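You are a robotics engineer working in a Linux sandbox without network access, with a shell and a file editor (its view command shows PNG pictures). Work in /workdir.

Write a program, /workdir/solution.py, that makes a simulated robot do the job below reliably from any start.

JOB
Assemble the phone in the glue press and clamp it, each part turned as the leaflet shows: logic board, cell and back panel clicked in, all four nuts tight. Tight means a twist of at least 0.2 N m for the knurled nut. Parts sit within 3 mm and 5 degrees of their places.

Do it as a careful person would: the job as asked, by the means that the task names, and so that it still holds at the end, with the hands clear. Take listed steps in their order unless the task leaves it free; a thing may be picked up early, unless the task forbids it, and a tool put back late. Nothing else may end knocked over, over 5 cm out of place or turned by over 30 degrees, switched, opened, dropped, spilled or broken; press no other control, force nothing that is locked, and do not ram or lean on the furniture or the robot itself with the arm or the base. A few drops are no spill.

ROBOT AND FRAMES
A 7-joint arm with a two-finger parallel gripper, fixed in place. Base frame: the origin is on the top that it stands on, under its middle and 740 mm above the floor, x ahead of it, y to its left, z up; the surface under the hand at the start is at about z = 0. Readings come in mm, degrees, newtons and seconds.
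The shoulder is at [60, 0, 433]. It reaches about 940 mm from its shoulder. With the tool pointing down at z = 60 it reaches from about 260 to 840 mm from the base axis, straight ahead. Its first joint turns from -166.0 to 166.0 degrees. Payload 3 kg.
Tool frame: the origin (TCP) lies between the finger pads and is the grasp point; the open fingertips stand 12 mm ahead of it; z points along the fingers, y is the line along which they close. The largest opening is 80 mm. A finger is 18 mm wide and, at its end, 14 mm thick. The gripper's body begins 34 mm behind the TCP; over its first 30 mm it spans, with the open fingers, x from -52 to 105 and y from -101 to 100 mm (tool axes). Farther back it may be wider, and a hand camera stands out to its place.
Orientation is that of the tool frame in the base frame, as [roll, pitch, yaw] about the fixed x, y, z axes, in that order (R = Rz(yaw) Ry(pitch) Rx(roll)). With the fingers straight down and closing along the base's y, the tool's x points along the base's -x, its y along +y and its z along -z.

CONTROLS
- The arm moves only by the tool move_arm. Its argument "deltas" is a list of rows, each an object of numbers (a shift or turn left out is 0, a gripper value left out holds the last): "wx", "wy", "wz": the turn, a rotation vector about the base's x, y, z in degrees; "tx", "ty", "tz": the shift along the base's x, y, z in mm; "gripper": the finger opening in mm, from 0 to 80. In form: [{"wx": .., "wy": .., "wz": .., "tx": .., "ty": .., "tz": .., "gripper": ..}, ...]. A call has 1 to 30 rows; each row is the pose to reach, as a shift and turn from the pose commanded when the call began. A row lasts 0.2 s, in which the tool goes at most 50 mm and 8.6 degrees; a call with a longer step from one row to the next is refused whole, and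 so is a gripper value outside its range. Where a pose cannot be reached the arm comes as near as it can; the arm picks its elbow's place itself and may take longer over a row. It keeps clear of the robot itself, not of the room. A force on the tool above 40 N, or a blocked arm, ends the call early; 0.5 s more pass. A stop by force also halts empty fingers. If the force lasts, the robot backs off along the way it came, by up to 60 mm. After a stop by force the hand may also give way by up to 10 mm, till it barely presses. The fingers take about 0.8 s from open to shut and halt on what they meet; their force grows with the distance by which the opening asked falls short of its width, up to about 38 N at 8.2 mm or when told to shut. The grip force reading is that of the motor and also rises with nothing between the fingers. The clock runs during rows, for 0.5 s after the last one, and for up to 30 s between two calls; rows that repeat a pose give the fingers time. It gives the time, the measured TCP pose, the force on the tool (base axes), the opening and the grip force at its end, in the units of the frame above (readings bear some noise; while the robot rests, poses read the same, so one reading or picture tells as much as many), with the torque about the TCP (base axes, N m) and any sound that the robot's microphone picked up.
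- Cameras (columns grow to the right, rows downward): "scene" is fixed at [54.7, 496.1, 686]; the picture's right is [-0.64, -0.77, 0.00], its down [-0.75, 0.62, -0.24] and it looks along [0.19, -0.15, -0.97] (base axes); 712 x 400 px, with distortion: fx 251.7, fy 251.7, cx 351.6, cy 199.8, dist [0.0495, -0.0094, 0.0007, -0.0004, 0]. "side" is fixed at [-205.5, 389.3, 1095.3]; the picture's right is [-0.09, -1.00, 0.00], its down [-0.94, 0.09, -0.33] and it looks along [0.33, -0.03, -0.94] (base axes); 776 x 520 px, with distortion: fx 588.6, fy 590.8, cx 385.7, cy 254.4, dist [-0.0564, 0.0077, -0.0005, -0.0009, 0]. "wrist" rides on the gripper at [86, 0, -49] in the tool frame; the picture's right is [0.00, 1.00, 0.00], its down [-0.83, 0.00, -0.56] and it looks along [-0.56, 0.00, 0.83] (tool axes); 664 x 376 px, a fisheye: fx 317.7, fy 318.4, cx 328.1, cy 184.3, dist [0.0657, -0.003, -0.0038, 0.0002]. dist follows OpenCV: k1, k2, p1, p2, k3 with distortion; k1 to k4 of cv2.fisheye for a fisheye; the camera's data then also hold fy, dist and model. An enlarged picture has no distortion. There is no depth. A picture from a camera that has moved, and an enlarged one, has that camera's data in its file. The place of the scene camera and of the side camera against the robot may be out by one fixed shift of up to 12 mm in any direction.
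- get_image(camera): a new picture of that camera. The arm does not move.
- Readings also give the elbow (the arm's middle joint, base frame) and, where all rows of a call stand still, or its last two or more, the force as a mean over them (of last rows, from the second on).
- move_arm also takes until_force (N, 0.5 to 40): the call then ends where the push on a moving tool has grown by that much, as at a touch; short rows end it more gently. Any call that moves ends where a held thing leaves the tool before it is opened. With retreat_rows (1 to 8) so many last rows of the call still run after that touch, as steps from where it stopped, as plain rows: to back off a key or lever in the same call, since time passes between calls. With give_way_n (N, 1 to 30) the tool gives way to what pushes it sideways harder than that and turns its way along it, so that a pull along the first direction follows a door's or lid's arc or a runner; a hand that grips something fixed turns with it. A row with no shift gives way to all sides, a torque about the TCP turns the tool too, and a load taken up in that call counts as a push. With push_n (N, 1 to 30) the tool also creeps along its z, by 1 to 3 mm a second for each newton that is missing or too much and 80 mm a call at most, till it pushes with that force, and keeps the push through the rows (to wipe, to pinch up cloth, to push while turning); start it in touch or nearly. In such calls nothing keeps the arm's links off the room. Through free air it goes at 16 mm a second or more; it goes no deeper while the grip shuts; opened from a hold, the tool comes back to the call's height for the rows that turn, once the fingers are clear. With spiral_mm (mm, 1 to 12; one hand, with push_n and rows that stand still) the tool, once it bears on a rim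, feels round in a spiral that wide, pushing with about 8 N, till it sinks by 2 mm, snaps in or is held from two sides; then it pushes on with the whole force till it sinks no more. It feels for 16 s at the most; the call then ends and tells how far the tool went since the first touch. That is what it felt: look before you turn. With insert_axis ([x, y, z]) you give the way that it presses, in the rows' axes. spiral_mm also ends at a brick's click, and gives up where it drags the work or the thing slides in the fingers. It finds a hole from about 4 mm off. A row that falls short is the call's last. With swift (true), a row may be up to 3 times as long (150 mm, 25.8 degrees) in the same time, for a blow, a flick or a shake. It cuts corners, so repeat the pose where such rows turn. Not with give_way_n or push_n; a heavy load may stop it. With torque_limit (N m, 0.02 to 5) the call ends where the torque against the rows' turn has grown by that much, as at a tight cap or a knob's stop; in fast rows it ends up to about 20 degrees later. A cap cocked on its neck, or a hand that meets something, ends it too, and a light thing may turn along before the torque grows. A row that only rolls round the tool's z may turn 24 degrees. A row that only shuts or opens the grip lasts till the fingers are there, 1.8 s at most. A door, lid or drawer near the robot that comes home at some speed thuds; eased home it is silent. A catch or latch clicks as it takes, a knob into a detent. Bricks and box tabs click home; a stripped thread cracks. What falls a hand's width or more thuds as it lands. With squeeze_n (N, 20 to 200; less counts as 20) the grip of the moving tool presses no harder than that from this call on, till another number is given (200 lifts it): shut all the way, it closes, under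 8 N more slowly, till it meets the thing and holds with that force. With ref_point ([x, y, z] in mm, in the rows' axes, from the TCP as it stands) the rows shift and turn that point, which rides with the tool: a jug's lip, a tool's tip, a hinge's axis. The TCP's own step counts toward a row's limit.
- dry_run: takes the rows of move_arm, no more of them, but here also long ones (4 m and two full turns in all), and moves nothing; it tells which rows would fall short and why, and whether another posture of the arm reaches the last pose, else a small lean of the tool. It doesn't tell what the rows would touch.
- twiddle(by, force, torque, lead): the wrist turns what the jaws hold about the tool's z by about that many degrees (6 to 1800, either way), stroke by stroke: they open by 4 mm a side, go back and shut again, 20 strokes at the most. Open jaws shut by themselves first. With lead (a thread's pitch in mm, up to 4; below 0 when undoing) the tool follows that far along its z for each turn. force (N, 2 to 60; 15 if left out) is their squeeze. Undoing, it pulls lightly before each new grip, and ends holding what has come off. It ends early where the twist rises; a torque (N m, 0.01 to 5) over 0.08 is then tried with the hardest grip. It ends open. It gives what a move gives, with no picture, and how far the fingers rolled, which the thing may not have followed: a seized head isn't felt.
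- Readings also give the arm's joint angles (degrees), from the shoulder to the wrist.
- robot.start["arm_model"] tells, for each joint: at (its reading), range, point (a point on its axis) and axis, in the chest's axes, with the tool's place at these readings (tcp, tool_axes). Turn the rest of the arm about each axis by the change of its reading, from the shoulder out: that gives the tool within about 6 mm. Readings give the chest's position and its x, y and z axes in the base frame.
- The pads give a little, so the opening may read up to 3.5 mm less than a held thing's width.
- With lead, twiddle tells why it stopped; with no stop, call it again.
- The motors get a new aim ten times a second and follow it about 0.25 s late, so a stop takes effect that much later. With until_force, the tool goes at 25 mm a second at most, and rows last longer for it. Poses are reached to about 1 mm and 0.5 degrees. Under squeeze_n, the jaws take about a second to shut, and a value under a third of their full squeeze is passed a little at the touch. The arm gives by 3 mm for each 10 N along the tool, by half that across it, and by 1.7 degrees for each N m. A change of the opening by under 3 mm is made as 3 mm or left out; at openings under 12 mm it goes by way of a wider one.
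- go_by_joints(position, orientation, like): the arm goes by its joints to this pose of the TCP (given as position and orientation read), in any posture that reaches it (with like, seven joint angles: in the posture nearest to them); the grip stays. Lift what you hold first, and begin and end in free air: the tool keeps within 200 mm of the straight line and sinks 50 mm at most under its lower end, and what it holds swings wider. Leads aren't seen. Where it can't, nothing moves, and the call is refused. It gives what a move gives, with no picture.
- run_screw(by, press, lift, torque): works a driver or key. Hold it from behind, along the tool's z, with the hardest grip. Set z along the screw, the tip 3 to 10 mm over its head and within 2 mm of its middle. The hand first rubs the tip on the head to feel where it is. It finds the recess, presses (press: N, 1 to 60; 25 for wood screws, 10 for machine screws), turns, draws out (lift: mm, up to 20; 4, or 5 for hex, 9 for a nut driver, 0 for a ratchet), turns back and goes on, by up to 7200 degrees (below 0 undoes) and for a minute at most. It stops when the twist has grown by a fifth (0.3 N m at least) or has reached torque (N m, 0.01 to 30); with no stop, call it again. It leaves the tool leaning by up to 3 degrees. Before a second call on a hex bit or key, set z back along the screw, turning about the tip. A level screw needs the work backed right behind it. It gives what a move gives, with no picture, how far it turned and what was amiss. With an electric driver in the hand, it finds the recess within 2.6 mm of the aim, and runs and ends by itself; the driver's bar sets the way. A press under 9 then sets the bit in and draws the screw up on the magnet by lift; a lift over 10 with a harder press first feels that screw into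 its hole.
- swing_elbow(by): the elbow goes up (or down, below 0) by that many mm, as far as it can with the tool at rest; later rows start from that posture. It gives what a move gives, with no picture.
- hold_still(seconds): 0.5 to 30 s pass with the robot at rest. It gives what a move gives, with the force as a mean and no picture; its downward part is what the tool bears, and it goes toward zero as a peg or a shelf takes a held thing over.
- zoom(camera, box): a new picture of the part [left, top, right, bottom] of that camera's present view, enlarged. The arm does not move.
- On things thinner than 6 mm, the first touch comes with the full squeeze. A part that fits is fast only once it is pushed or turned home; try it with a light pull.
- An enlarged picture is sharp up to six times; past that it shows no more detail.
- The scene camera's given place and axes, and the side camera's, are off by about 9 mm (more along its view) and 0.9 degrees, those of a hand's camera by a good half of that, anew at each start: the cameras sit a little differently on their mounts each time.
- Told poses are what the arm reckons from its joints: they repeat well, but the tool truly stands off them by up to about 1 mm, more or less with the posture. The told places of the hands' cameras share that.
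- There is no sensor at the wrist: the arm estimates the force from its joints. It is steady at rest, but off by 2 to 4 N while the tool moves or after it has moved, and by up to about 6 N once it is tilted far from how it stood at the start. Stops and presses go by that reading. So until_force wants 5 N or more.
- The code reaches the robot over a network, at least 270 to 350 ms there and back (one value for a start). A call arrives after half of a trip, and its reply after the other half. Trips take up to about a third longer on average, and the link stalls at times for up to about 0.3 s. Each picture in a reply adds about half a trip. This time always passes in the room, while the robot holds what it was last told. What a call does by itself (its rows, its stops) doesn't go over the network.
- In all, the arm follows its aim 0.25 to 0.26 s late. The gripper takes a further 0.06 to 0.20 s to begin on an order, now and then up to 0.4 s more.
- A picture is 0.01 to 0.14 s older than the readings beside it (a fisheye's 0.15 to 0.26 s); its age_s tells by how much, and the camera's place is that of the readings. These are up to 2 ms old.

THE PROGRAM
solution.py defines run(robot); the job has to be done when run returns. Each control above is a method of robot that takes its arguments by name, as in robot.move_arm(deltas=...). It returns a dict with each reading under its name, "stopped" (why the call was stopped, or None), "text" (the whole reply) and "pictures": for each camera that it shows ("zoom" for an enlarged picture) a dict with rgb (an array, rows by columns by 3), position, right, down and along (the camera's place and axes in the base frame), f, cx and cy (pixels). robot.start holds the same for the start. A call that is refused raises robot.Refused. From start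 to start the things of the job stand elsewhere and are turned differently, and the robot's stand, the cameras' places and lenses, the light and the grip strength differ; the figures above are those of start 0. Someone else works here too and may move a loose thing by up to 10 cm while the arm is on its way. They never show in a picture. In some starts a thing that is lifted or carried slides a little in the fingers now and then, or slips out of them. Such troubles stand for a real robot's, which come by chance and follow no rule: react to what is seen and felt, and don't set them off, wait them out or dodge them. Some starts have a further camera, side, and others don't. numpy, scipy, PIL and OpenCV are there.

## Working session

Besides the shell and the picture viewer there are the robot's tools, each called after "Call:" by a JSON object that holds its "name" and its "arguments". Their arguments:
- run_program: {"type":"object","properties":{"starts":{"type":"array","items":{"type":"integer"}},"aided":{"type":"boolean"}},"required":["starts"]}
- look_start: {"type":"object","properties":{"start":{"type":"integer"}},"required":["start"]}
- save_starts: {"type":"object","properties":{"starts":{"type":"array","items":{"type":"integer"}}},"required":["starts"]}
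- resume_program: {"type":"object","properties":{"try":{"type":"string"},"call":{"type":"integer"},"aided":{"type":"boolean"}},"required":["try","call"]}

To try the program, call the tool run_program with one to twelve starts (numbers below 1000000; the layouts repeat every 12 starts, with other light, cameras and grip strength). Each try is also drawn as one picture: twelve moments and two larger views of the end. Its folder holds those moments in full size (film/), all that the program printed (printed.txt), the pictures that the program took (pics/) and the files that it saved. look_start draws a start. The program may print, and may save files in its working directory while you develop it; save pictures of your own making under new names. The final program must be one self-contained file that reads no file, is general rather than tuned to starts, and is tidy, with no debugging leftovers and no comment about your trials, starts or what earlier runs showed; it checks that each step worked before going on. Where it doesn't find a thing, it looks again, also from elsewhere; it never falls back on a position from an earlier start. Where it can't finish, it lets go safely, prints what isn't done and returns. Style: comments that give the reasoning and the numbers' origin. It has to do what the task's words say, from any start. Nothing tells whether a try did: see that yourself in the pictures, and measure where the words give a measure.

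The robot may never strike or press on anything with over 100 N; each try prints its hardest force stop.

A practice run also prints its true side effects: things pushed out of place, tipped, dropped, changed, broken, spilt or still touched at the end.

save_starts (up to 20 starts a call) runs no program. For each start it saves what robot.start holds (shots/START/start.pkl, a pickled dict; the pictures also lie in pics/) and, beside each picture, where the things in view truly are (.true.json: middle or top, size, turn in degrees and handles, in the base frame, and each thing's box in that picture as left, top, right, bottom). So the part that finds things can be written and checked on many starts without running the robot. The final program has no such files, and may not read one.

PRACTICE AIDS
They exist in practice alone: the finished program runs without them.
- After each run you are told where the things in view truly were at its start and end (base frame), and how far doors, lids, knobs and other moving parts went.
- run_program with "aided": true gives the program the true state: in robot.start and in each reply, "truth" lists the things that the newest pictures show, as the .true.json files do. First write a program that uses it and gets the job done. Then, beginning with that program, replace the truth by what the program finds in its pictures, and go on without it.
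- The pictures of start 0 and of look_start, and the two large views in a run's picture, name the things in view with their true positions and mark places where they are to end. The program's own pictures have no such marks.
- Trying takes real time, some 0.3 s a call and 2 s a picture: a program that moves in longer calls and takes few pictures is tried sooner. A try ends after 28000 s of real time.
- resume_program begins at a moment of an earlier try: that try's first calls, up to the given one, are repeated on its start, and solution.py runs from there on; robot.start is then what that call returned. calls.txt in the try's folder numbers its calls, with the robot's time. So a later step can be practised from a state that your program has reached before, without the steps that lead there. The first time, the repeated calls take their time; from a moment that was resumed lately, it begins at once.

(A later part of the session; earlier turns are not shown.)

Call:
{"name": "run_program", "arguments": {"starts": [48,49,50,51,52,53,54,55,56,57,58,59], "aided": true}}

```text
start 48: the program ran to its end; ended at 2306 s after 1127 calls; force stops 1, the hardest at 40 N; side effects: gp nut3 on the floor; picture: runs/030_start48/film.png
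truly, at the start (base frame, mm): phone chassis middle [252.0, 654.0, 20.0], turned -77.0 degrees; rear camera middle [97.0, 659.0, 18.0], turned -77.0 degrees; buzzer motor middle [111.0, 600.0, 18.0], turned -77.0 degrees; ringer speaker middle [151.0, 671.0, 18.0], turned -77.0 degrees; port board middle [169.0, 614.0, 18.0], turned -77.0 degrees; pressure plate middle [351.0, 190.0, 21.0], turned -90.0 degrees; clamp bar middle [228.0, 230.0, 21.0], turned -90.0 degrees; clamp bar middle [228.0, 160.0, 21.0], turned -90.0 degrees; stop sleeve middle [326.0, -76.0, 12.0], turned 137.0 degrees; stop sleeve middle [296.0, 285.0, 12.0], turned 148.0 degrees; stop sleeve middle [299.0, 123.0, 20.0], turned 136.0 degrees; stop sleeve middle [65.0, 328.0, 12.0], turned 145.0 degrees; logic board middle [86.0, 728.0, 18.0], turned -77.0 degrees; pouch cell middle [79.0, 803.0, 18.0], turned -77.0 degrees; back panel middle [216.0, 809.0, 17.0], turned -77.0 degrees; knurled nut middle [51.0, 241.0, 7.0], turned 12.0 degrees
truly, at the end (base frame, mm): phone chassis middle [231.0, 400.0, 19.0], turned -90.0 degrees; rear camera middle [252.0, 453.0, 20.0], turned -90.0 degrees; buzzer motor middle [251.0, 435.0, 20.0], turned -90.0 degrees; ringer speaker middle [215.0, 349.0, 20.0], turned -90.0 degrees; port board middle [243.0, 349.0, 20.0], turned -90.0 degrees; pressure plate middle [231.0, 399.0, 30.0], turned -90.0 degrees; clamp bar middle [232.0, 363.0, 40.0], turned -90.0 degrees; clamp bar middle [231.0, 438.0, 40.0], turned -90.0 degrees; stop sleeve middle [185.0, 438.0, 24.0], turned 31.0 degrees; stop sleeve middle [278.0, 439.0, 24.0], turned 33.0 degrees; stop sleeve middle [279.0, 362.0, 24.0], turned 21.0 degrees; stop sleeve middle [184.0, 361.0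, 24.0], turned -123.0 degrees; logic board middle [224.0, 443.0, 20.0], turned -90.0 degrees; pouch cell middle [231.0, 392.0, 20.0], turned -90.0 degrees; back panel middle [231.0, 400.0, 24.0], turned -90.0 degrees; knurled nut middle [51.0, 241.0, 7.0], turned 12.0 degrees
Done.

start 49: the program ran to its end; ended at 3392 s after 1501 calls; force stops 4, the hardest at 40 N; side effects: gp nut3 on the floor; picture: runs/030_start49/film.png
truly, at the start (base frame, mm): phone chassis middle [682.0, 224.0, 20.0], turned -138.0 degrees; rear camera middle [611.0, 363.0, 18.0], turned -138.0 degrees; buzzer motor middle [567.0, 323.0, 18.0], turned -138.0 degrees; ringer speaker middle [648.0, 322.0, 18.0], turned -138.0 degrees; port board middle [607.0, 278.0, 18.0], turned -138.0 degrees; pressure plate middle [383.0, -114.0, 21.0], turned -135.0 degrees; clamp bar middle [324.0, 2.0, 21.0], turned -135.0 degrees; clamp bar middle [274.0, -48.0, 21.0], turned -135.0 degrees; stop sleeve middle [308.0, -391.0, 12.0], turned -63.0 degrees; stop sleeve middle [324.0, -354.0, 12.0], turned 73.0 degrees; stop sleeve middle [225.0, -216.0, 20.0], turned 83.0 degrees; stop sleeve middle [509.0, -56.0, 12.0], turned 39.0 degrees; logic board middle [667.0, 406.0, 18.0], turned -138.0 degrees; pouch cell middle [729.0, 448.0, 18.0], turned -138.0 degrees; back panel middle [801.0, 331.0, 17.0], turned -138.0 degrees; knurled nut middle [374.0, 216.0, 7.0], turned 47.0 degrees
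truly, at the end (base frame, mm): phone chassis middle [446.0, 120.0, 19.0], turned -135.0 degrees; rear camera middle [497.0, 144.0, 20.0], turned -135.0 degrees; buzzer motor middle [485.0, 131.0, 20.0], turned -135.0 degrees; ringer speaker middle [399.0, 95.0, 20.0], turned -134.0 degrees; port board middle [388.0, 316.0, 2.0], turned -27.0 degrees; pressure plate middle [446.0, 120.0, 30.0], turned -134.0 degrees; clamp bar middle [473.0, 147.0, 40.0], turned 44.0 degrees; clamp bar middle [420.0, 94.0, 40.0], turned -135.0 degrees; stop sleeve middle [386.0, 126.0, 24.0], turned 36.0 degrees; stop sleeve middle [506.0, 114.0, 24.0], turned 84.0 degrees; stop sleeve middle [453.0, 60.0, 24.0], turned -102.0 degrees; stop sleeve middle [440.0, 181.0, 24.0], turned -49.0 degrees; logic board middle [471.0, 156.0, 20.0], turned -134.0 degrees; pouch cell middle [441.0, 114.0, 20.0], turned -134.0 degrees; back panel middle [446.0, 120.0, 24.0], turned -135.0 degrees; knurled nut middle [506.0, 113.0, 58.0], turned -73.0 degrees
Done.

start 50: the program ran to its end; ended at 5567 s after 2694 calls; force stops 31, the hardest at 43 N; side effects: none; picture: runs/030_start50/film.png
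truly, at the start (base frame, mm): phone chassis middle [652.0, -318.0, 20.0], turned -174.0 degrees; rear camera middle [675.0, -165.0, 18.0], turned -174.0 degrees; buzzer motor middle [616.0, -171.0, 18.0], turned -174.0 degrees; ringer speaker middle [681.0, -219.0, 18.0], turned -174.0 degrees; port board middle [622.0, -231.0, 18.0], turned -174.0 degrees; pressure plate middle [240.0, -351.0, 21.0], turned 180.0 degrees; clamp bar middle [280.0, -228.0, 21.0], turned 180.0 degrees; clamp bar middle [210.0, -228.0, 21.0], turned 180.0 degrees; stop sleeve middle [391.0, -130.0, 12.0], turned 85.0 degrees; stop sleeve middle [113.0, -368.0, 20.0], turned 128.0 degrees; stop sleeve middle [384.0, -80.0, 12.0], turned 74.0 degrees; stop sleeve middle [193.0, -539.0, 12.0], turned -15.0 degrees; logic board middle [745.0, -162.0, 18.0], turned -174.0 degrees; pouch cell middle [821.0, -164.0, 18.0], turned -174.0 degrees; back panel middle [811.0, -301.0, 17.0], turned -174.0 degrees; knurled nut middle [211.0, -423.0, 7.0], turned 32.0 degrees
truly, at the end (base frame, mm): phone chassis middle [450.0, -231.0, 19.0], turned -180.0 degrees; rear camera middle [502.0, -251.0, 20.0], turned 180.0 degrees; buzzer motor middle [485.0, -251.0, 20.0], turned -180.0 degrees; ringer speaker middle [400.0, -215.0, 20.0], turned 180.0 degrees; port board middle [410.0, -236.0, 21.0], turned -83.0 degrees; pressure plate middle [451.0, -231.0, 31.0], turned 0.0 degrees; clamp bar middle [412.0, -232.0, 42.0], turned 180.0 degrees; clamp bar middle [481.0, -231.0, 40.0], turned -172.0 degrees; stop sleeve middle [369.0, -65.0, 8.0], turned 64.0 degrees; stop sleeve middle [412.0, -184.0, 24.0], turned 28.0 degrees; stop sleeve middle [507.0, -207.0, 45.0], turned 91.0 degrees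; stop sleeve middle [488.0, -278.0, 24.0], turned -115.0 degrees; logic board middle [493.0, -223.0, 20.0], turned -180.0 degrees; pouch cell middle [442.0, -232.0, 24.0], turned -180.0 degrees; back panel middle [503.0, -40.0, 1.0], turned -162.0 degrees; knurled nut middle [412.0, -184.0, 58.0], turned -31.0 degrees
Done.

start 51: the program ran to its end; ended at 2935 s after 1353 calls; force stops 1, the hardest at 40 N; side effects: none; picture: runs/030_start51/film.png
truly, at the start (base frame, mm): phone chassis middle [616.0, 286.0, 20.0], turned -146.0 degrees; rear camera middle [567.0, 433.0, 18.0], turned -146.0 degrees; buzzer motor middle [517.0, 400.0, 18.0], turned -146.0 degrees; ringer speaker middle [597.0, 387.0, 18.0], turned -146.0 degrees; port board middle [550.0, 350.0, 18.0], turned -146.0 degrees; pressure plate middle [383.0, -114.0, 21.0], turned -135.0 degrees; clamp bar middle [324.0, 2.0, 21.0], turned -135.0 degrees; clamp bar middle [274.0, -48.0, 21.0], turned -135.0 degrees; stop sleeve middle [349.0, 204.0, 12.0], turned -115.0 degrees; stop sleeve middle [415.0, -351.0, 12.0], turned 114.0 degrees; stop sleeve middle [517.0, -71.0, 12.0], turned 146.0 degrees; stop sleeve middle [221.0, -69.0, 20.0], turned 25.0 degrees; logic board middle [628.0, 468.0, 18.0], turned -146.0 degrees; pouch cell middle [696.0, 501.0, 18.0], turned -146.0 degrees; back panel middle [750.0, 374.0, 17.0], turned -146.0 degrees; knurled nut middle [158.0, -316.0, 7.0], turned 125.0 degrees
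truly, at the end (base frame, mm): 
Done.

start 52: the program ran to its end; ended at 3022 s after 1397 calls; force stops 2, the hardest at 40 N; side effects: none; picture: runs/030_start52/film.png
truly, at the start (base frame, mm): phone chassis middle [657.0, -341.0, 20.0], turned -159.0 degrees; rear camera middle [641.0, -186.0, 18.0], turned -159.0 degrees; buzzer motor middle [585.0, -207.0, 18.0], turned -159.0 degrees; ringer speaker middle [660.0, -237.0, 18.0], turned -159.0 degrees; port board middle [606.0, -263.0, 18.0], turned -159.0 degrees; pressure plate middle [161.0, -348.0, 21.0], turned 180.0 degrees; clamp bar middle [202.0, -226.0, 21.0], turned 180.0 degrees; clamp bar middle [132.0, -225.0, 21.0], turned 180.0 degrees; stop sleeve middle [274.0, -124.0, 12.0], turned 56.0 degrees; stop sleeve middle [169.0, -425.0, 12.0], turned -84.0 degrees; stop sleeve middle [413.0, -364.0, 12.0], turned -153.0 degrees; stop sleeve middle [342.0, -418.0, 12.0], turned -36.0 degrees; logic board middle [708.0, -166.0, 18.0], turned -159.0 degrees; pouch cell middle [782.0, -149.0, 18.0], turned -159.0 degrees; back panel middle [806.0, -284.0, 17.0], turned -159.0 degrees; knurled nut middle [213.0, -74.0, 7.0], turned 2.0 degrees
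truly, at the end (base frame, mm): phone chassis middle [400.0, -231.0, 19.0], turned -180.0 degrees; rear camera middle [453.0, -250.0, 20.0], turned -180.0 degrees; buzzer motor middle [435.0, -251.0, 20.0], turned -180.0 degrees; ringer speaker middle [349.0, -215.0, 20.0], turned -180.0 degrees; port board middle [349.0, -242.0, 20.0], turned 179.0 degrees; pressure plate middle [400.0, -230.0, 28.0], turned 180.0 degrees; clamp bar middle [439.0, -232.0, 40.0], turned 180.0 degrees; clamp bar middle [250.0, -237.0, 5.0], turned -180.0 degrees; stop sleeve middle [362.0, -278.0, 24.0], turned 106.0 degrees; stop sleeve middle [438.0, -185.0, 24.0], turned -171.0 degrees; stop sleeve middle [362.0, -184.0, 24.0], turned 152.0 degrees; stop sleeve middle [438.0, -279.0, 24.0], turned 92.0 degrees; logic board middle [443.0, -223.0, 20.0], turned -180.0 degrees; pouch cell middle [392.0, -231.0, 20.0], turned 180.0 degrees; back panel middle [423.0, -370.0, 1.0], turned 158.0 degrees; knurled nut middle [362.0, -278.0, 58.0], turned -52.0 degrees
Done.

start 53: the program ran to its end; ended at 3097 s after 1391 calls; force stops 0; side effects: none; picture: runs/030_start53/film.png
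truly, at the start (base frame, mm): phone chassis middle [723.0, 246.0, 20.0], turned -114.0 degrees; rear camera middle [602.0, 344.0, 18.0], turned -114.0 degrees; buzzer motor middle [578.0, 289.0, 18.0], turned -114.0 degrees; ringer speaker middle [653.0, 321.0, 18.0], turned -114.0 degrees; port board middle [633.0, 265.0, 18.0], turned -114.0 degrees; pressure plate middle [386.0, -116.0, 21.0], turned -136.0 degrees; clamp bar middle [329.0, 1.0, 21.0], turned -136.0 degrees; clamp bar middle [279.0, -48.0, 21.0], turned -136.0 degrees; stop sleeve middle [396.0, -222.0, 12.0], turned 25.0 degrees; stop sleeve middle [165.0, 48.0, 12.0], turned -55.0 degrees; stop sleeve middle [269.0, -84.0, 20.0], turned 42.0 degrees; stop sleeve middle [289.0, -141.0, 20.0], turned -154.0 degrees; logic board middle [636.0, 406.0, 18.0], turned -114.0 degrees; pouch cell middle [676.0, 470.0, 18.0], turned -114.0 degrees; back panel middle [788.0, 392.0, 17.0], turned -114.0 degrees; knurled nut middle [239.0, 136.0, 7.0], turned -165.0 degrees
truly, at the end (base frame, mm): phone chassis middle [446.0, 120.0, 19.0], turned -135.0 degrees; rear camera middle [497.0, 144.0, 20.0], turned -134.0 degrees; buzzer motor middle [485.0, 131.0, 20.0], turned 45.0 degrees; ringer speaker middle [399.0, 95.0, 20.0], turned -135.0 degrees; port board middle [419.0, 76.0, 20.0], turned -135.0 degrees; pressure plate middle [446.0, 119.0, 30.0], turned -135.0 degrees; clamp bar middle [333.0, 62.0, 5.0], turned 45.0 degrees; clamp bar middle [472.0, 147.0, 40.0], turned -136.0 degrees; stop sleeve middle [386.0, 126.0, 24.0], turned 146.0 degrees; stop sleeve middle [441.0, 180.0, 24.0], turned 56.0 degrees; stop sleeve middle [188.0, -8.0, 7.0], turned -47.0 degrees; stop sleeve middle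 [507.0, 113.0, 24.0], turned 167.0 degrees; logic board middle [471.0, 156.0, 20.0], turned -135.0 degrees; pouch cell middle [441.0, 114.0, 20.0], turned -135.0 degrees; back panel middle [446.0, 120.0, 24.0], turned -135.0 degrees; knurled nut middle [440.0, 180.0, 58.0], turned -116.0 degrees
Done.

start 54: the program ran to its end; ended at 2469 s after 1343 calls; force stops 0; side effects: none; picture: runs/030_start54/film.png
truly, at the start (base frame, mm): phone chassis middle [723.0, 216.0, 20.0], turned -111.0 degrees; rear camera middle [598.0, 307.0, 18.0], turned -111.0 degrees; buzzer motor middle [576.0, 252.0, 18.0], turned -111.0 degrees; ringer speaker middle [649.0, 287.0, 18.0], turned -111.0 degrees; port board middle [632.0, 230.0, 18.0], turned -111.0 degrees; pressure plate middle [380.0, -97.0, 21.0], turned -133.0 degrees; clamp bar middle [317.0, 16.0, 21.0], turned -133.0 degrees; clamp bar middle [269.0, -35.0, 21.0], turned -133.0 degrees; stop sleeve middle [494.0, -50.0, 12.0], turned -67.0 degrees; stop sleeve middle [444.0, -171.0, 12.0], turned -44.0 degrees; stop sleeve middle [476.0, -5.0, 12.0], turned -92.0 degrees; stop sleeve middle [167.0, -271.0, 12.0], turned -39.0 degrees; logic board middle [628.0, 371.0, 18.0], turned -111.0 degrees; pouch cell middle [664.0, 437.0, 18.0], turned -111.0 degrees; back panel middle [781.0, 365.0, 17.0], turned -111.0 degrees; knurled nut middle [282.0, -206.0, 15.0], turned 157.0 degrees
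truly, at the end (base frame, mm): phone chassis middle [447.0, 120.0, 19.0], turned -135.0 degrees; rear camera middle [498.0, 143.0, 20.0], turned -135.0 degrees; buzzer motor middle [486.0, 130.0, 20.0], turned -135.0 degrees; ringer speaker middle [399.0, 95.0, 20.0], turned -134.0 degrees; port board middle [419.0, 76.0, 20.0], turned -134.0 degrees; pressure plate middle [446.0, 120.0, 30.0], turned -135.0 degrees; clamp bar middle [473.0, 146.0, 40.0], turned 45.0 degrees; clamp bar middle [419.0, 93.0, 40.0], turned -135.0 degrees; stop sleeve middle [386.0, 126.0, 24.0], turned 3.0 degrees; stop sleeve middle [452.0, 60.0, 24.0], turned -87.0 degrees; stop sleeve middle [507.0, 114.0, 24.0], turned 126.0 degrees; stop sleeve middle [440.0, 180.0, 24.0], turned 95.0 degrees; logic board middle [472.0, 156.0, 20.0], turned -135.0 degrees; pouch cell middle [441.0, 114.0, 20.0], turned -135.0 degrees; back panel middle [447.0, 120.0, 24.0], turned -135.0 degrees; knurled nut middle [506.0, 113.0, 58.0], turned 88.0 degrees
Done.

start 55: the program ran to its end; ended at 842 s after 345 calls; force stops 0; side effects: gp ringer is still touched; picture: runs/030_start55/film.png
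truly, at the start (base frame, mm): phone chassis middle [369.0, 43.0, 20.0], turned -93.0 degrees; rear camera middle [221.0, 92.0, 18.0], turned -93.0 degrees; buzzer motor middle [218.0, 32.0, 18.0], turned -93.0 degrees; ringer speaker middle [276.0, 89.0, 18.0], turned -93.0 degrees; port board middle [278.0, 28.0, 18.0], turned -93.0 degrees; pressure plate middle [256.0, -460.0, 21.0], turned -105.0 degrees; clamp bar middle [147.0, -390.0, 21.0], turned -105.0 degrees; clamp bar middle [129.0, -458.0, 21.0], turned -105.0 degrees; stop sleeve middle [412.0, -558.0, 12.0], turned 34.0 degrees; stop sleeve middle [392.0, -244.0, 12.0], turned 152.0 degrees; stop sleeve middle [328.0, -296.0, 12.0], turned 104.0 degrees; stop sleeve middle [181.0, -434.0, 20.0], turned 59.0 degrees; logic board middle [230.0, 161.0, 18.0], turned -93.0 degrees; pouch cell middle [245.0, 236.0, 18.0], turned -93.0 degrees; back panel middle [378.0, 203.0, 17.0], turned -93.0 degrees; knurled nut middle [418.0, -705.0, 7.0], turned -102.0 degrees
truly, at the end (base frame, mm): phone chassis middle [352.0, -205.0, 4.0], turned -111.0 degrees; rear camera middle [336.0, -145.0, 2.0], turned -99.0 degrees; buzzer motor middle [251.0, -164.0, 17.0], turned -90.0 degrees; ringer speaker middle [214.0, -250.0, 68.0], turned 91.0 degrees; port board middle [278.0, 28.0, 18.0], turned -93.0 degrees; pressure plate middle [256.0, -460.0, 21.0], turned -105.0 degrees; clamp bar middle [147.0, -390.0, 21.0], turned -105.0 degrees; clamp bar middle [129.0, -458.0, 21.0], turned -105.0 degrees; stop sleeve middle [412.0, -558.0, 12.0], turned 34.0 degrees; stop sleeve middle [392.0, -244.0, 12.0], turned 152.0 degrees; stop sleeve middle [328.0, -296.0, 12.0], turned 104.0 degrees; stop sleeve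 middle [181.0, -434.0, 20.0], turned 59.0 degrees; logic board middle [230.0, 161.0, 18.0], turned -93.0 degrees; pouch cell middle [245.0, 236.0, 18.0], turned -93.0 degrees; back panel middle [378.0, 203.0, 17.0], turned -93.0 degrees; knurled nut middle [418.0, -705.0, 7.0], turned -102.0 degrees
    elif not hands.put(seat):
             ~~~~~~~~~^^^^^^
  File "solution.py", line 2390, in new
    try: r=old(*a,**k)
           ~~~^^^^^^^^
  File "solution.py", line 2082, in put
    if not self.scout.measure_press(views + [pilot.look(spot, 170)], inside):
           ~~~~~~~~~~~~~~~~~~~~~~~~^^^^^^^^^^^^^^^^^^^^^^^^^^^^^^^^^^^^^^^^^
  File "solution.py", line 2390, in new
    try: r=old(*a,**k)
           ~~~^^^^^^^^
  File "solution.py", line 1885, in measure_press
    chassis = room.of(CHASSIS)[0] if inside else None
              ~~~~~~~~~~~~~~~~^^^
IndexError: list index out of range

start 56: the program ran to its end; ended at 4996 s after 2475 calls; force stops 4, the hardest at 40 N; side effects: none; picture: runs/030_start56/film.png
truly, at the start (base frame, mm): phone chassis middle [371.0, 118.0, 20.0], turned -80.0 degrees; rear camera middle [216.0, 133.0, 18.0], turned -80.0 degrees; buzzer motor middle [226.0, 73.0, 18.0], turned -80.0 degrees; ringer speaker middle [271.0, 142.0, 18.0], turned -80.0 degrees; port board middle [285.0, 83.0, 18.0], turned -80.0 degrees; pressure plate middle [241.0, -304.0, 21.0], turned -95.0 degrees; clamp bar middle [122.0, -254.0, 21.0], turned -95.0 degrees; clamp bar middle [116.0, -323.0, 21.0], turned -95.0 degrees; stop sleeve middle [404.0, -514.0, 12.0], turned -70.0 degrees; stop sleeve middle [412.0, -65.0, 12.0], turned -33.0 degrees; stop sleeve middle [497.0, -519.0, 12.0], turned 47.0 degrees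; stop sleeve middle [239.0, -388.0, 20.0], turned -140.0 degrees; logic board middle [210.0, 202.0, 18.0], turned -80.0 degrees; pouch cell middle [207.0, 278.0, 18.0], turned -80.0 degrees; back panel middle [344.0, 276.0, 17.0], turned -80.0 degrees; knurled nut middle [318.0, -543.0, 7.0], turned 177.0 degrees
truly, at the end (base frame, mm): phone chassis middle [231.0, -100.0, 19.0], turned -90.0 degrees; rear camera middle [250.0, -47.0, 20.0], turned -90.0 degrees; buzzer motor middle [250.0, -65.0, 20.0], turned -90.0 degrees; ringer speaker middle [214.0, -151.0, 20.0], turned -90.0 degrees; port board middle [242.0, -151.0, 20.0], turned -89.0 degrees; pressure plate middle [231.0, -101.0, 30.0], turned -90.0 degrees; clamp bar middle [211.0, -240.0, 5.0], turned 84.0 degrees; clamp bar middle [231.0, -62.0, 40.0], turned -90.0 degrees; stop sleeve middle [68.0, -97.0, 7.0], turned -13.0 degrees; stop sleeve middle [184.0, -62.0, 24.0], turned 96.0 degrees; stop sleeve middle [278.0, -61.0, 24.0], turned 76.0 degrees; stop sleeve middle [183.0, -138.0, 24.0], turned -90.0 degrees; logic board middle [223.0, -57.0, 20.0], turned -90.0 degrees; pouch cell middle [231.0, -107.0, 20.0], turned -90.0 degrees; back panel middle [231.0, -100.0, 24.0], turned -90.0 degrees; knurled nut middle [184.0, -138.0, 58.0], turned -93.0 degrees
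Done.

start 57: the program ran to its end; ended at 2452 s after 1275 calls; force stops 0; side effects: gp nut0 on the floor; picture: runs/030_start57/film.png
truly, at the start (base frame, mm): phone chassis middle [713.0, -267.0, 20.0], turned -166.0 degrees; rear camera middle [716.0, -112.0, 18.0], turned -166.0 degrees; buzzer motor middle [658.0, -126.0, 18.0], turned -166.0 degrees; ringer speaker middle [729.0, -165.0, 18.0], turned -166.0 degrees; port board middle [672.0, -184.0, 18.0], turned -166.0 degrees; pressure plate middle [240.0, -351.0, 21.0], turned 180.0 degrees; clamp bar middle [280.0, -228.0, 21.0], turned 180.0 degrees; clamp bar middle [210.0, -228.0, 21.0], turned 180.0 degrees; stop sleeve middle [466.0, -385.0, 12.0], turned -150.0 degrees; stop sleeve middle [495.0, -83.0, 12.0], turned 56.0 degrees; stop sleeve middle [-36.0, -203.0, 12.0], turned 164.0 degrees; stop sleeve middle [515.0, -350.0, 12.0], turned -122.0 degrees; logic board middle [785.0, -100.0, 18.0], turned -166.0 degrees; pouch cell middle [860.0, -92.0, 18.0], turned -166.0 degrees; back panel middle [868.0, -229.0, 17.0], turned -166.0 degrees; knurled nut middle [18.0, -520.0, 7.0], turned -76.0 degrees
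truly, at the end (base frame, mm): phone chassis middle [450.0, -231.0, 19.0], turned -180.0 degrees; rear camera middle [503.0, -251.0, 20.0], turned 180.0 degrees; buzzer motor middle [485.0, -251.0, 20.0], turned -180.0 degrees; ringer speaker middle [399.0, -215.0, 20.0], turned 180.0 degrees; port board middle [399.0, -242.0, 20.0], turned 180.0 degrees; pressure plate middle [449.0, -232.0, 30.0], turned -180.0 degrees; clamp bar middle [412.0, -232.0, 40.0], turned 1.0 degrees; clamp bar middle [488.0, -231.0, 40.0], turned 180.0 degrees; stop sleeve middle [488.0, -184.0, 24.0], turned 74.0 degrees; stop sleeve middle [489.0, -278.0, 24.0], turned 75.0 degrees; stop sleeve middle [413.0, -279.0, 24.0], turned 17.0 degrees; stop sleeve middle [412.0, -184.0, 24.0], turned -142.0 degrees; logic board middle [493.0, -223.0, 20.0], turned -180.0 degrees; pouch cell middle [442.0, -231.0, 20.0], turned 180.0 degrees; back panel middle [450.0, -231.0, 24.0], turned -180.0 degrees; knurled nut middle [908.0, 1880.0, -727.0], turned -98.0 degrees
Done.

start 58: the program ran to its end; ended at 3017 s after 1471 calls; force stops 0; side effects: none; picture: runs/030_start58/film.png
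truly, at the start (base frame, mm): phone chassis middle [646.0, -262.0, 20.0], turned 177.0 degrees; rear camera middle [692.0, -114.0, 18.0], turned 177.0 degrees; buzzer motor middle [633.0, -112.0, 18.0], turned 177.0 degrees; ringer speaker middle [690.0, -169.0, 18.0], turned 177.0 degrees; port board middle [630.0, -171.0, 18.0], turned 177.0 degrees; pressure plate middle [200.0, -338.0, 21.0], turned 178.0 degrees; clamp bar middle [244.0, -216.0, 21.0], turned 178.0 degrees; clamp bar middle [174.0, -214.0, 21.0], turned 178.0 degrees; stop sleeve middle [342.0, -329.0, 12.0], turned 112.0 degrees; stop sleeve middle [337.0, -286.0, 12.0], turned 37.0 degrees; stop sleeve middle [379.0, -377.0, 12.0], turned 62.0 degrees; stop sleeve middle [133.0, -195.0, 20.0], turned 44.0 degrees; logic board middle [762.0, -123.0, 18.0], turned 177.0 degrees; pouch cell middle [837.0, -136.0, 18.0], turned 177.0 degrees; back panel middle [805.0, -270.0, 17.0], turned 177.0 degrees; knurled nut middle [295.0, -81.0, 7.0], turned -39.0 degrees
truly, at the end (base frame, mm): phone chassis middle [450.0, -231.0, 19.0], turned -180.0 degrees; rear camera middle [503.0, -251.0, 20.0], turned -180.0 degrees; buzzer motor middle [485.0, -251.0, 20.0], turned -180.0 degrees; ringer speaker middle [400.0, -215.0, 20.0], turned -180.0 degrees; port board middle [400.0, -242.0, 20.0], turned 179.0 degrees; pressure plate middle [449.0, -230.0, 30.0], turned 180.0 degrees; clamp bar middle [445.0, -160.0, 27.0], turned 91.0 degrees; clamp bar middle [412.0, -232.0, 40.0], turned 179.0 degrees; stop sleeve middle [488.0, -184.0, 24.0], turned -176.0 degrees; stop sleeve middle [411.0, -278.0, 24.0], turned -28.0 degrees; stop sleeve middle [489.0, -279.0, 24.0], turned 63.0 degrees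; stop sleeve middle [412.0, -185.0, 24.0], turned 38.0 degrees; logic board middle [493.0, -223.0, 20.0], turned -180.0 degrees; pouch cell middle [442.0, -231.0, 20.0], turned 180.0 degrees; back panel middle [450.0, -231.0, 24.0], turned -180.0 degrees; knurled nut middle [487.0, -226.0, 41.0], turned -58.0 degrees
Done.

start 59: the program ran to its end; ended at 2945 s after 1320 calls; force stops 4, the hardest at 40 N; side effects: gp stop3 on the floor; picture: runs/030_start59/film.png
truly, at the start (base frame, mm): phone chassis middle [608.0, 250.0, 20.0], turned -135.0 degrees; rear camera middle [530.0, 385.0, 18.0], turned -135.0 degrees; buzzer motor middle [488.0, 342.0, 18.0], turned -135.0 degrees; ringer speaker middle [569.0, 346.0, 18.0], turned -135.0 degrees; port board middle [530.0, 300.0, 18.0], turned -135.0 degrees; pressure plate middle [383.0, -114.0, 21.0], turned -135.0 degrees; clamp bar middle [324.0, 1.0, 21.0], turned -135.0 degrees; clamp bar middle [274.0, -48.0, 21.0], turned -135.0 degrees; stop sleeve middle [313.0, 144.0, 12.0], turned -78.0 degrees; stop sleeve middle [404.0, -166.0, 12.0], turned 12.0 degrees; stop sleeve middle [523.0, 2.0, 12.0], turned 21.0 degrees; stop sleeve middle [315.0, 60.0, 20.0], turned -103.0 degrees; logic board middle [583.0, 431.0, 18.0], turned -135.0 degrees; pouch cell middle [644.0, 476.0, 18.0], turned -135.0 degrees; back panel middle [721.0, 363.0, 17.0], turned -135.0 degrees; knurled nut middle [276.0, -290.0, 8.0], turned -54.0 degrees
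truly, at the end (base frame, mm): phone chassis middle [447.0, 120.0, 19.0], turned -135.0 degrees; rear camera middle [527.0, 216.0, 2.0], turned 142.0 degrees; ringer speaker middle [399.0, 95.0, 20.0], turned -135.0 degrees; port board middle [419.0, 76.0, 20.0], turned -135.0 degrees; pressure plate middle [446.0, 119.0, 30.0], turned -135.0 degrees; clamp bar middle [473.0, 146.0, 40.0], turned 45.0 degrees; clamp bar middle [419.0, 92.0, 40.0], turned -135.0 degrees; stop sleeve middle [385.0, 125.0, 24.0], turned -115.0 degrees; stop sleeve middle [506.0, 113.0, 24.0], turned -9.0 degrees; stop sleeve middle [504.0, 3.0, 8.0], turned 173.0 degrees; stop sleeve middle [590.0, 674.0, -732.0], turned 98.0 degrees; logic board middle [472.0, 155.0, 20.0], turned -135.0 degrees; pouch cell middle [441.0, 114.0, 20.0], turned -135.0 degrees; back panel middle [447.0, 120.0, 24.0], turned -135.0 degrees; knurled nut middle [386.0, 126.0, 58.0], turned 149.0 degrees; knurled nut middle [453.0, 59.0, 58.0], turned -139.0 degrees
Done.
```

```bash
cd /workdir && ls && ls runs | tail -30 && wc -l src/*
```

```text
dev
pics
runs
shots
solution.py
src
start0
v
026_start2
026_start22
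026_start4
026_start8
027_start8
028_start36
028_start37
028_start38
028_start39
028_start40
028_start41
028_start42
028_start43
028_start44
028_start45
028_start46
028_start47
029_start44
030_start48
030_start49
030_start50
030_start51
030_start52
030_start53
030_start54
030_start55
030_start56
030_start57
030_start58
030_start59
    77 src/a_geom.py
   234 src/b_shape.py
    78 src/c_fit.py
   167 src/d_things.py
   131 src/e_arm.py
   239 src/f_find.py
   130 src/f_stray.py
   191 src/g_room.py
   140 src/h_pilot.py
   279 src/i_plan.py
   239 src/j_scout.py
   343 src/k_hands.py
    88 src/l_job.py
  2336 total
```

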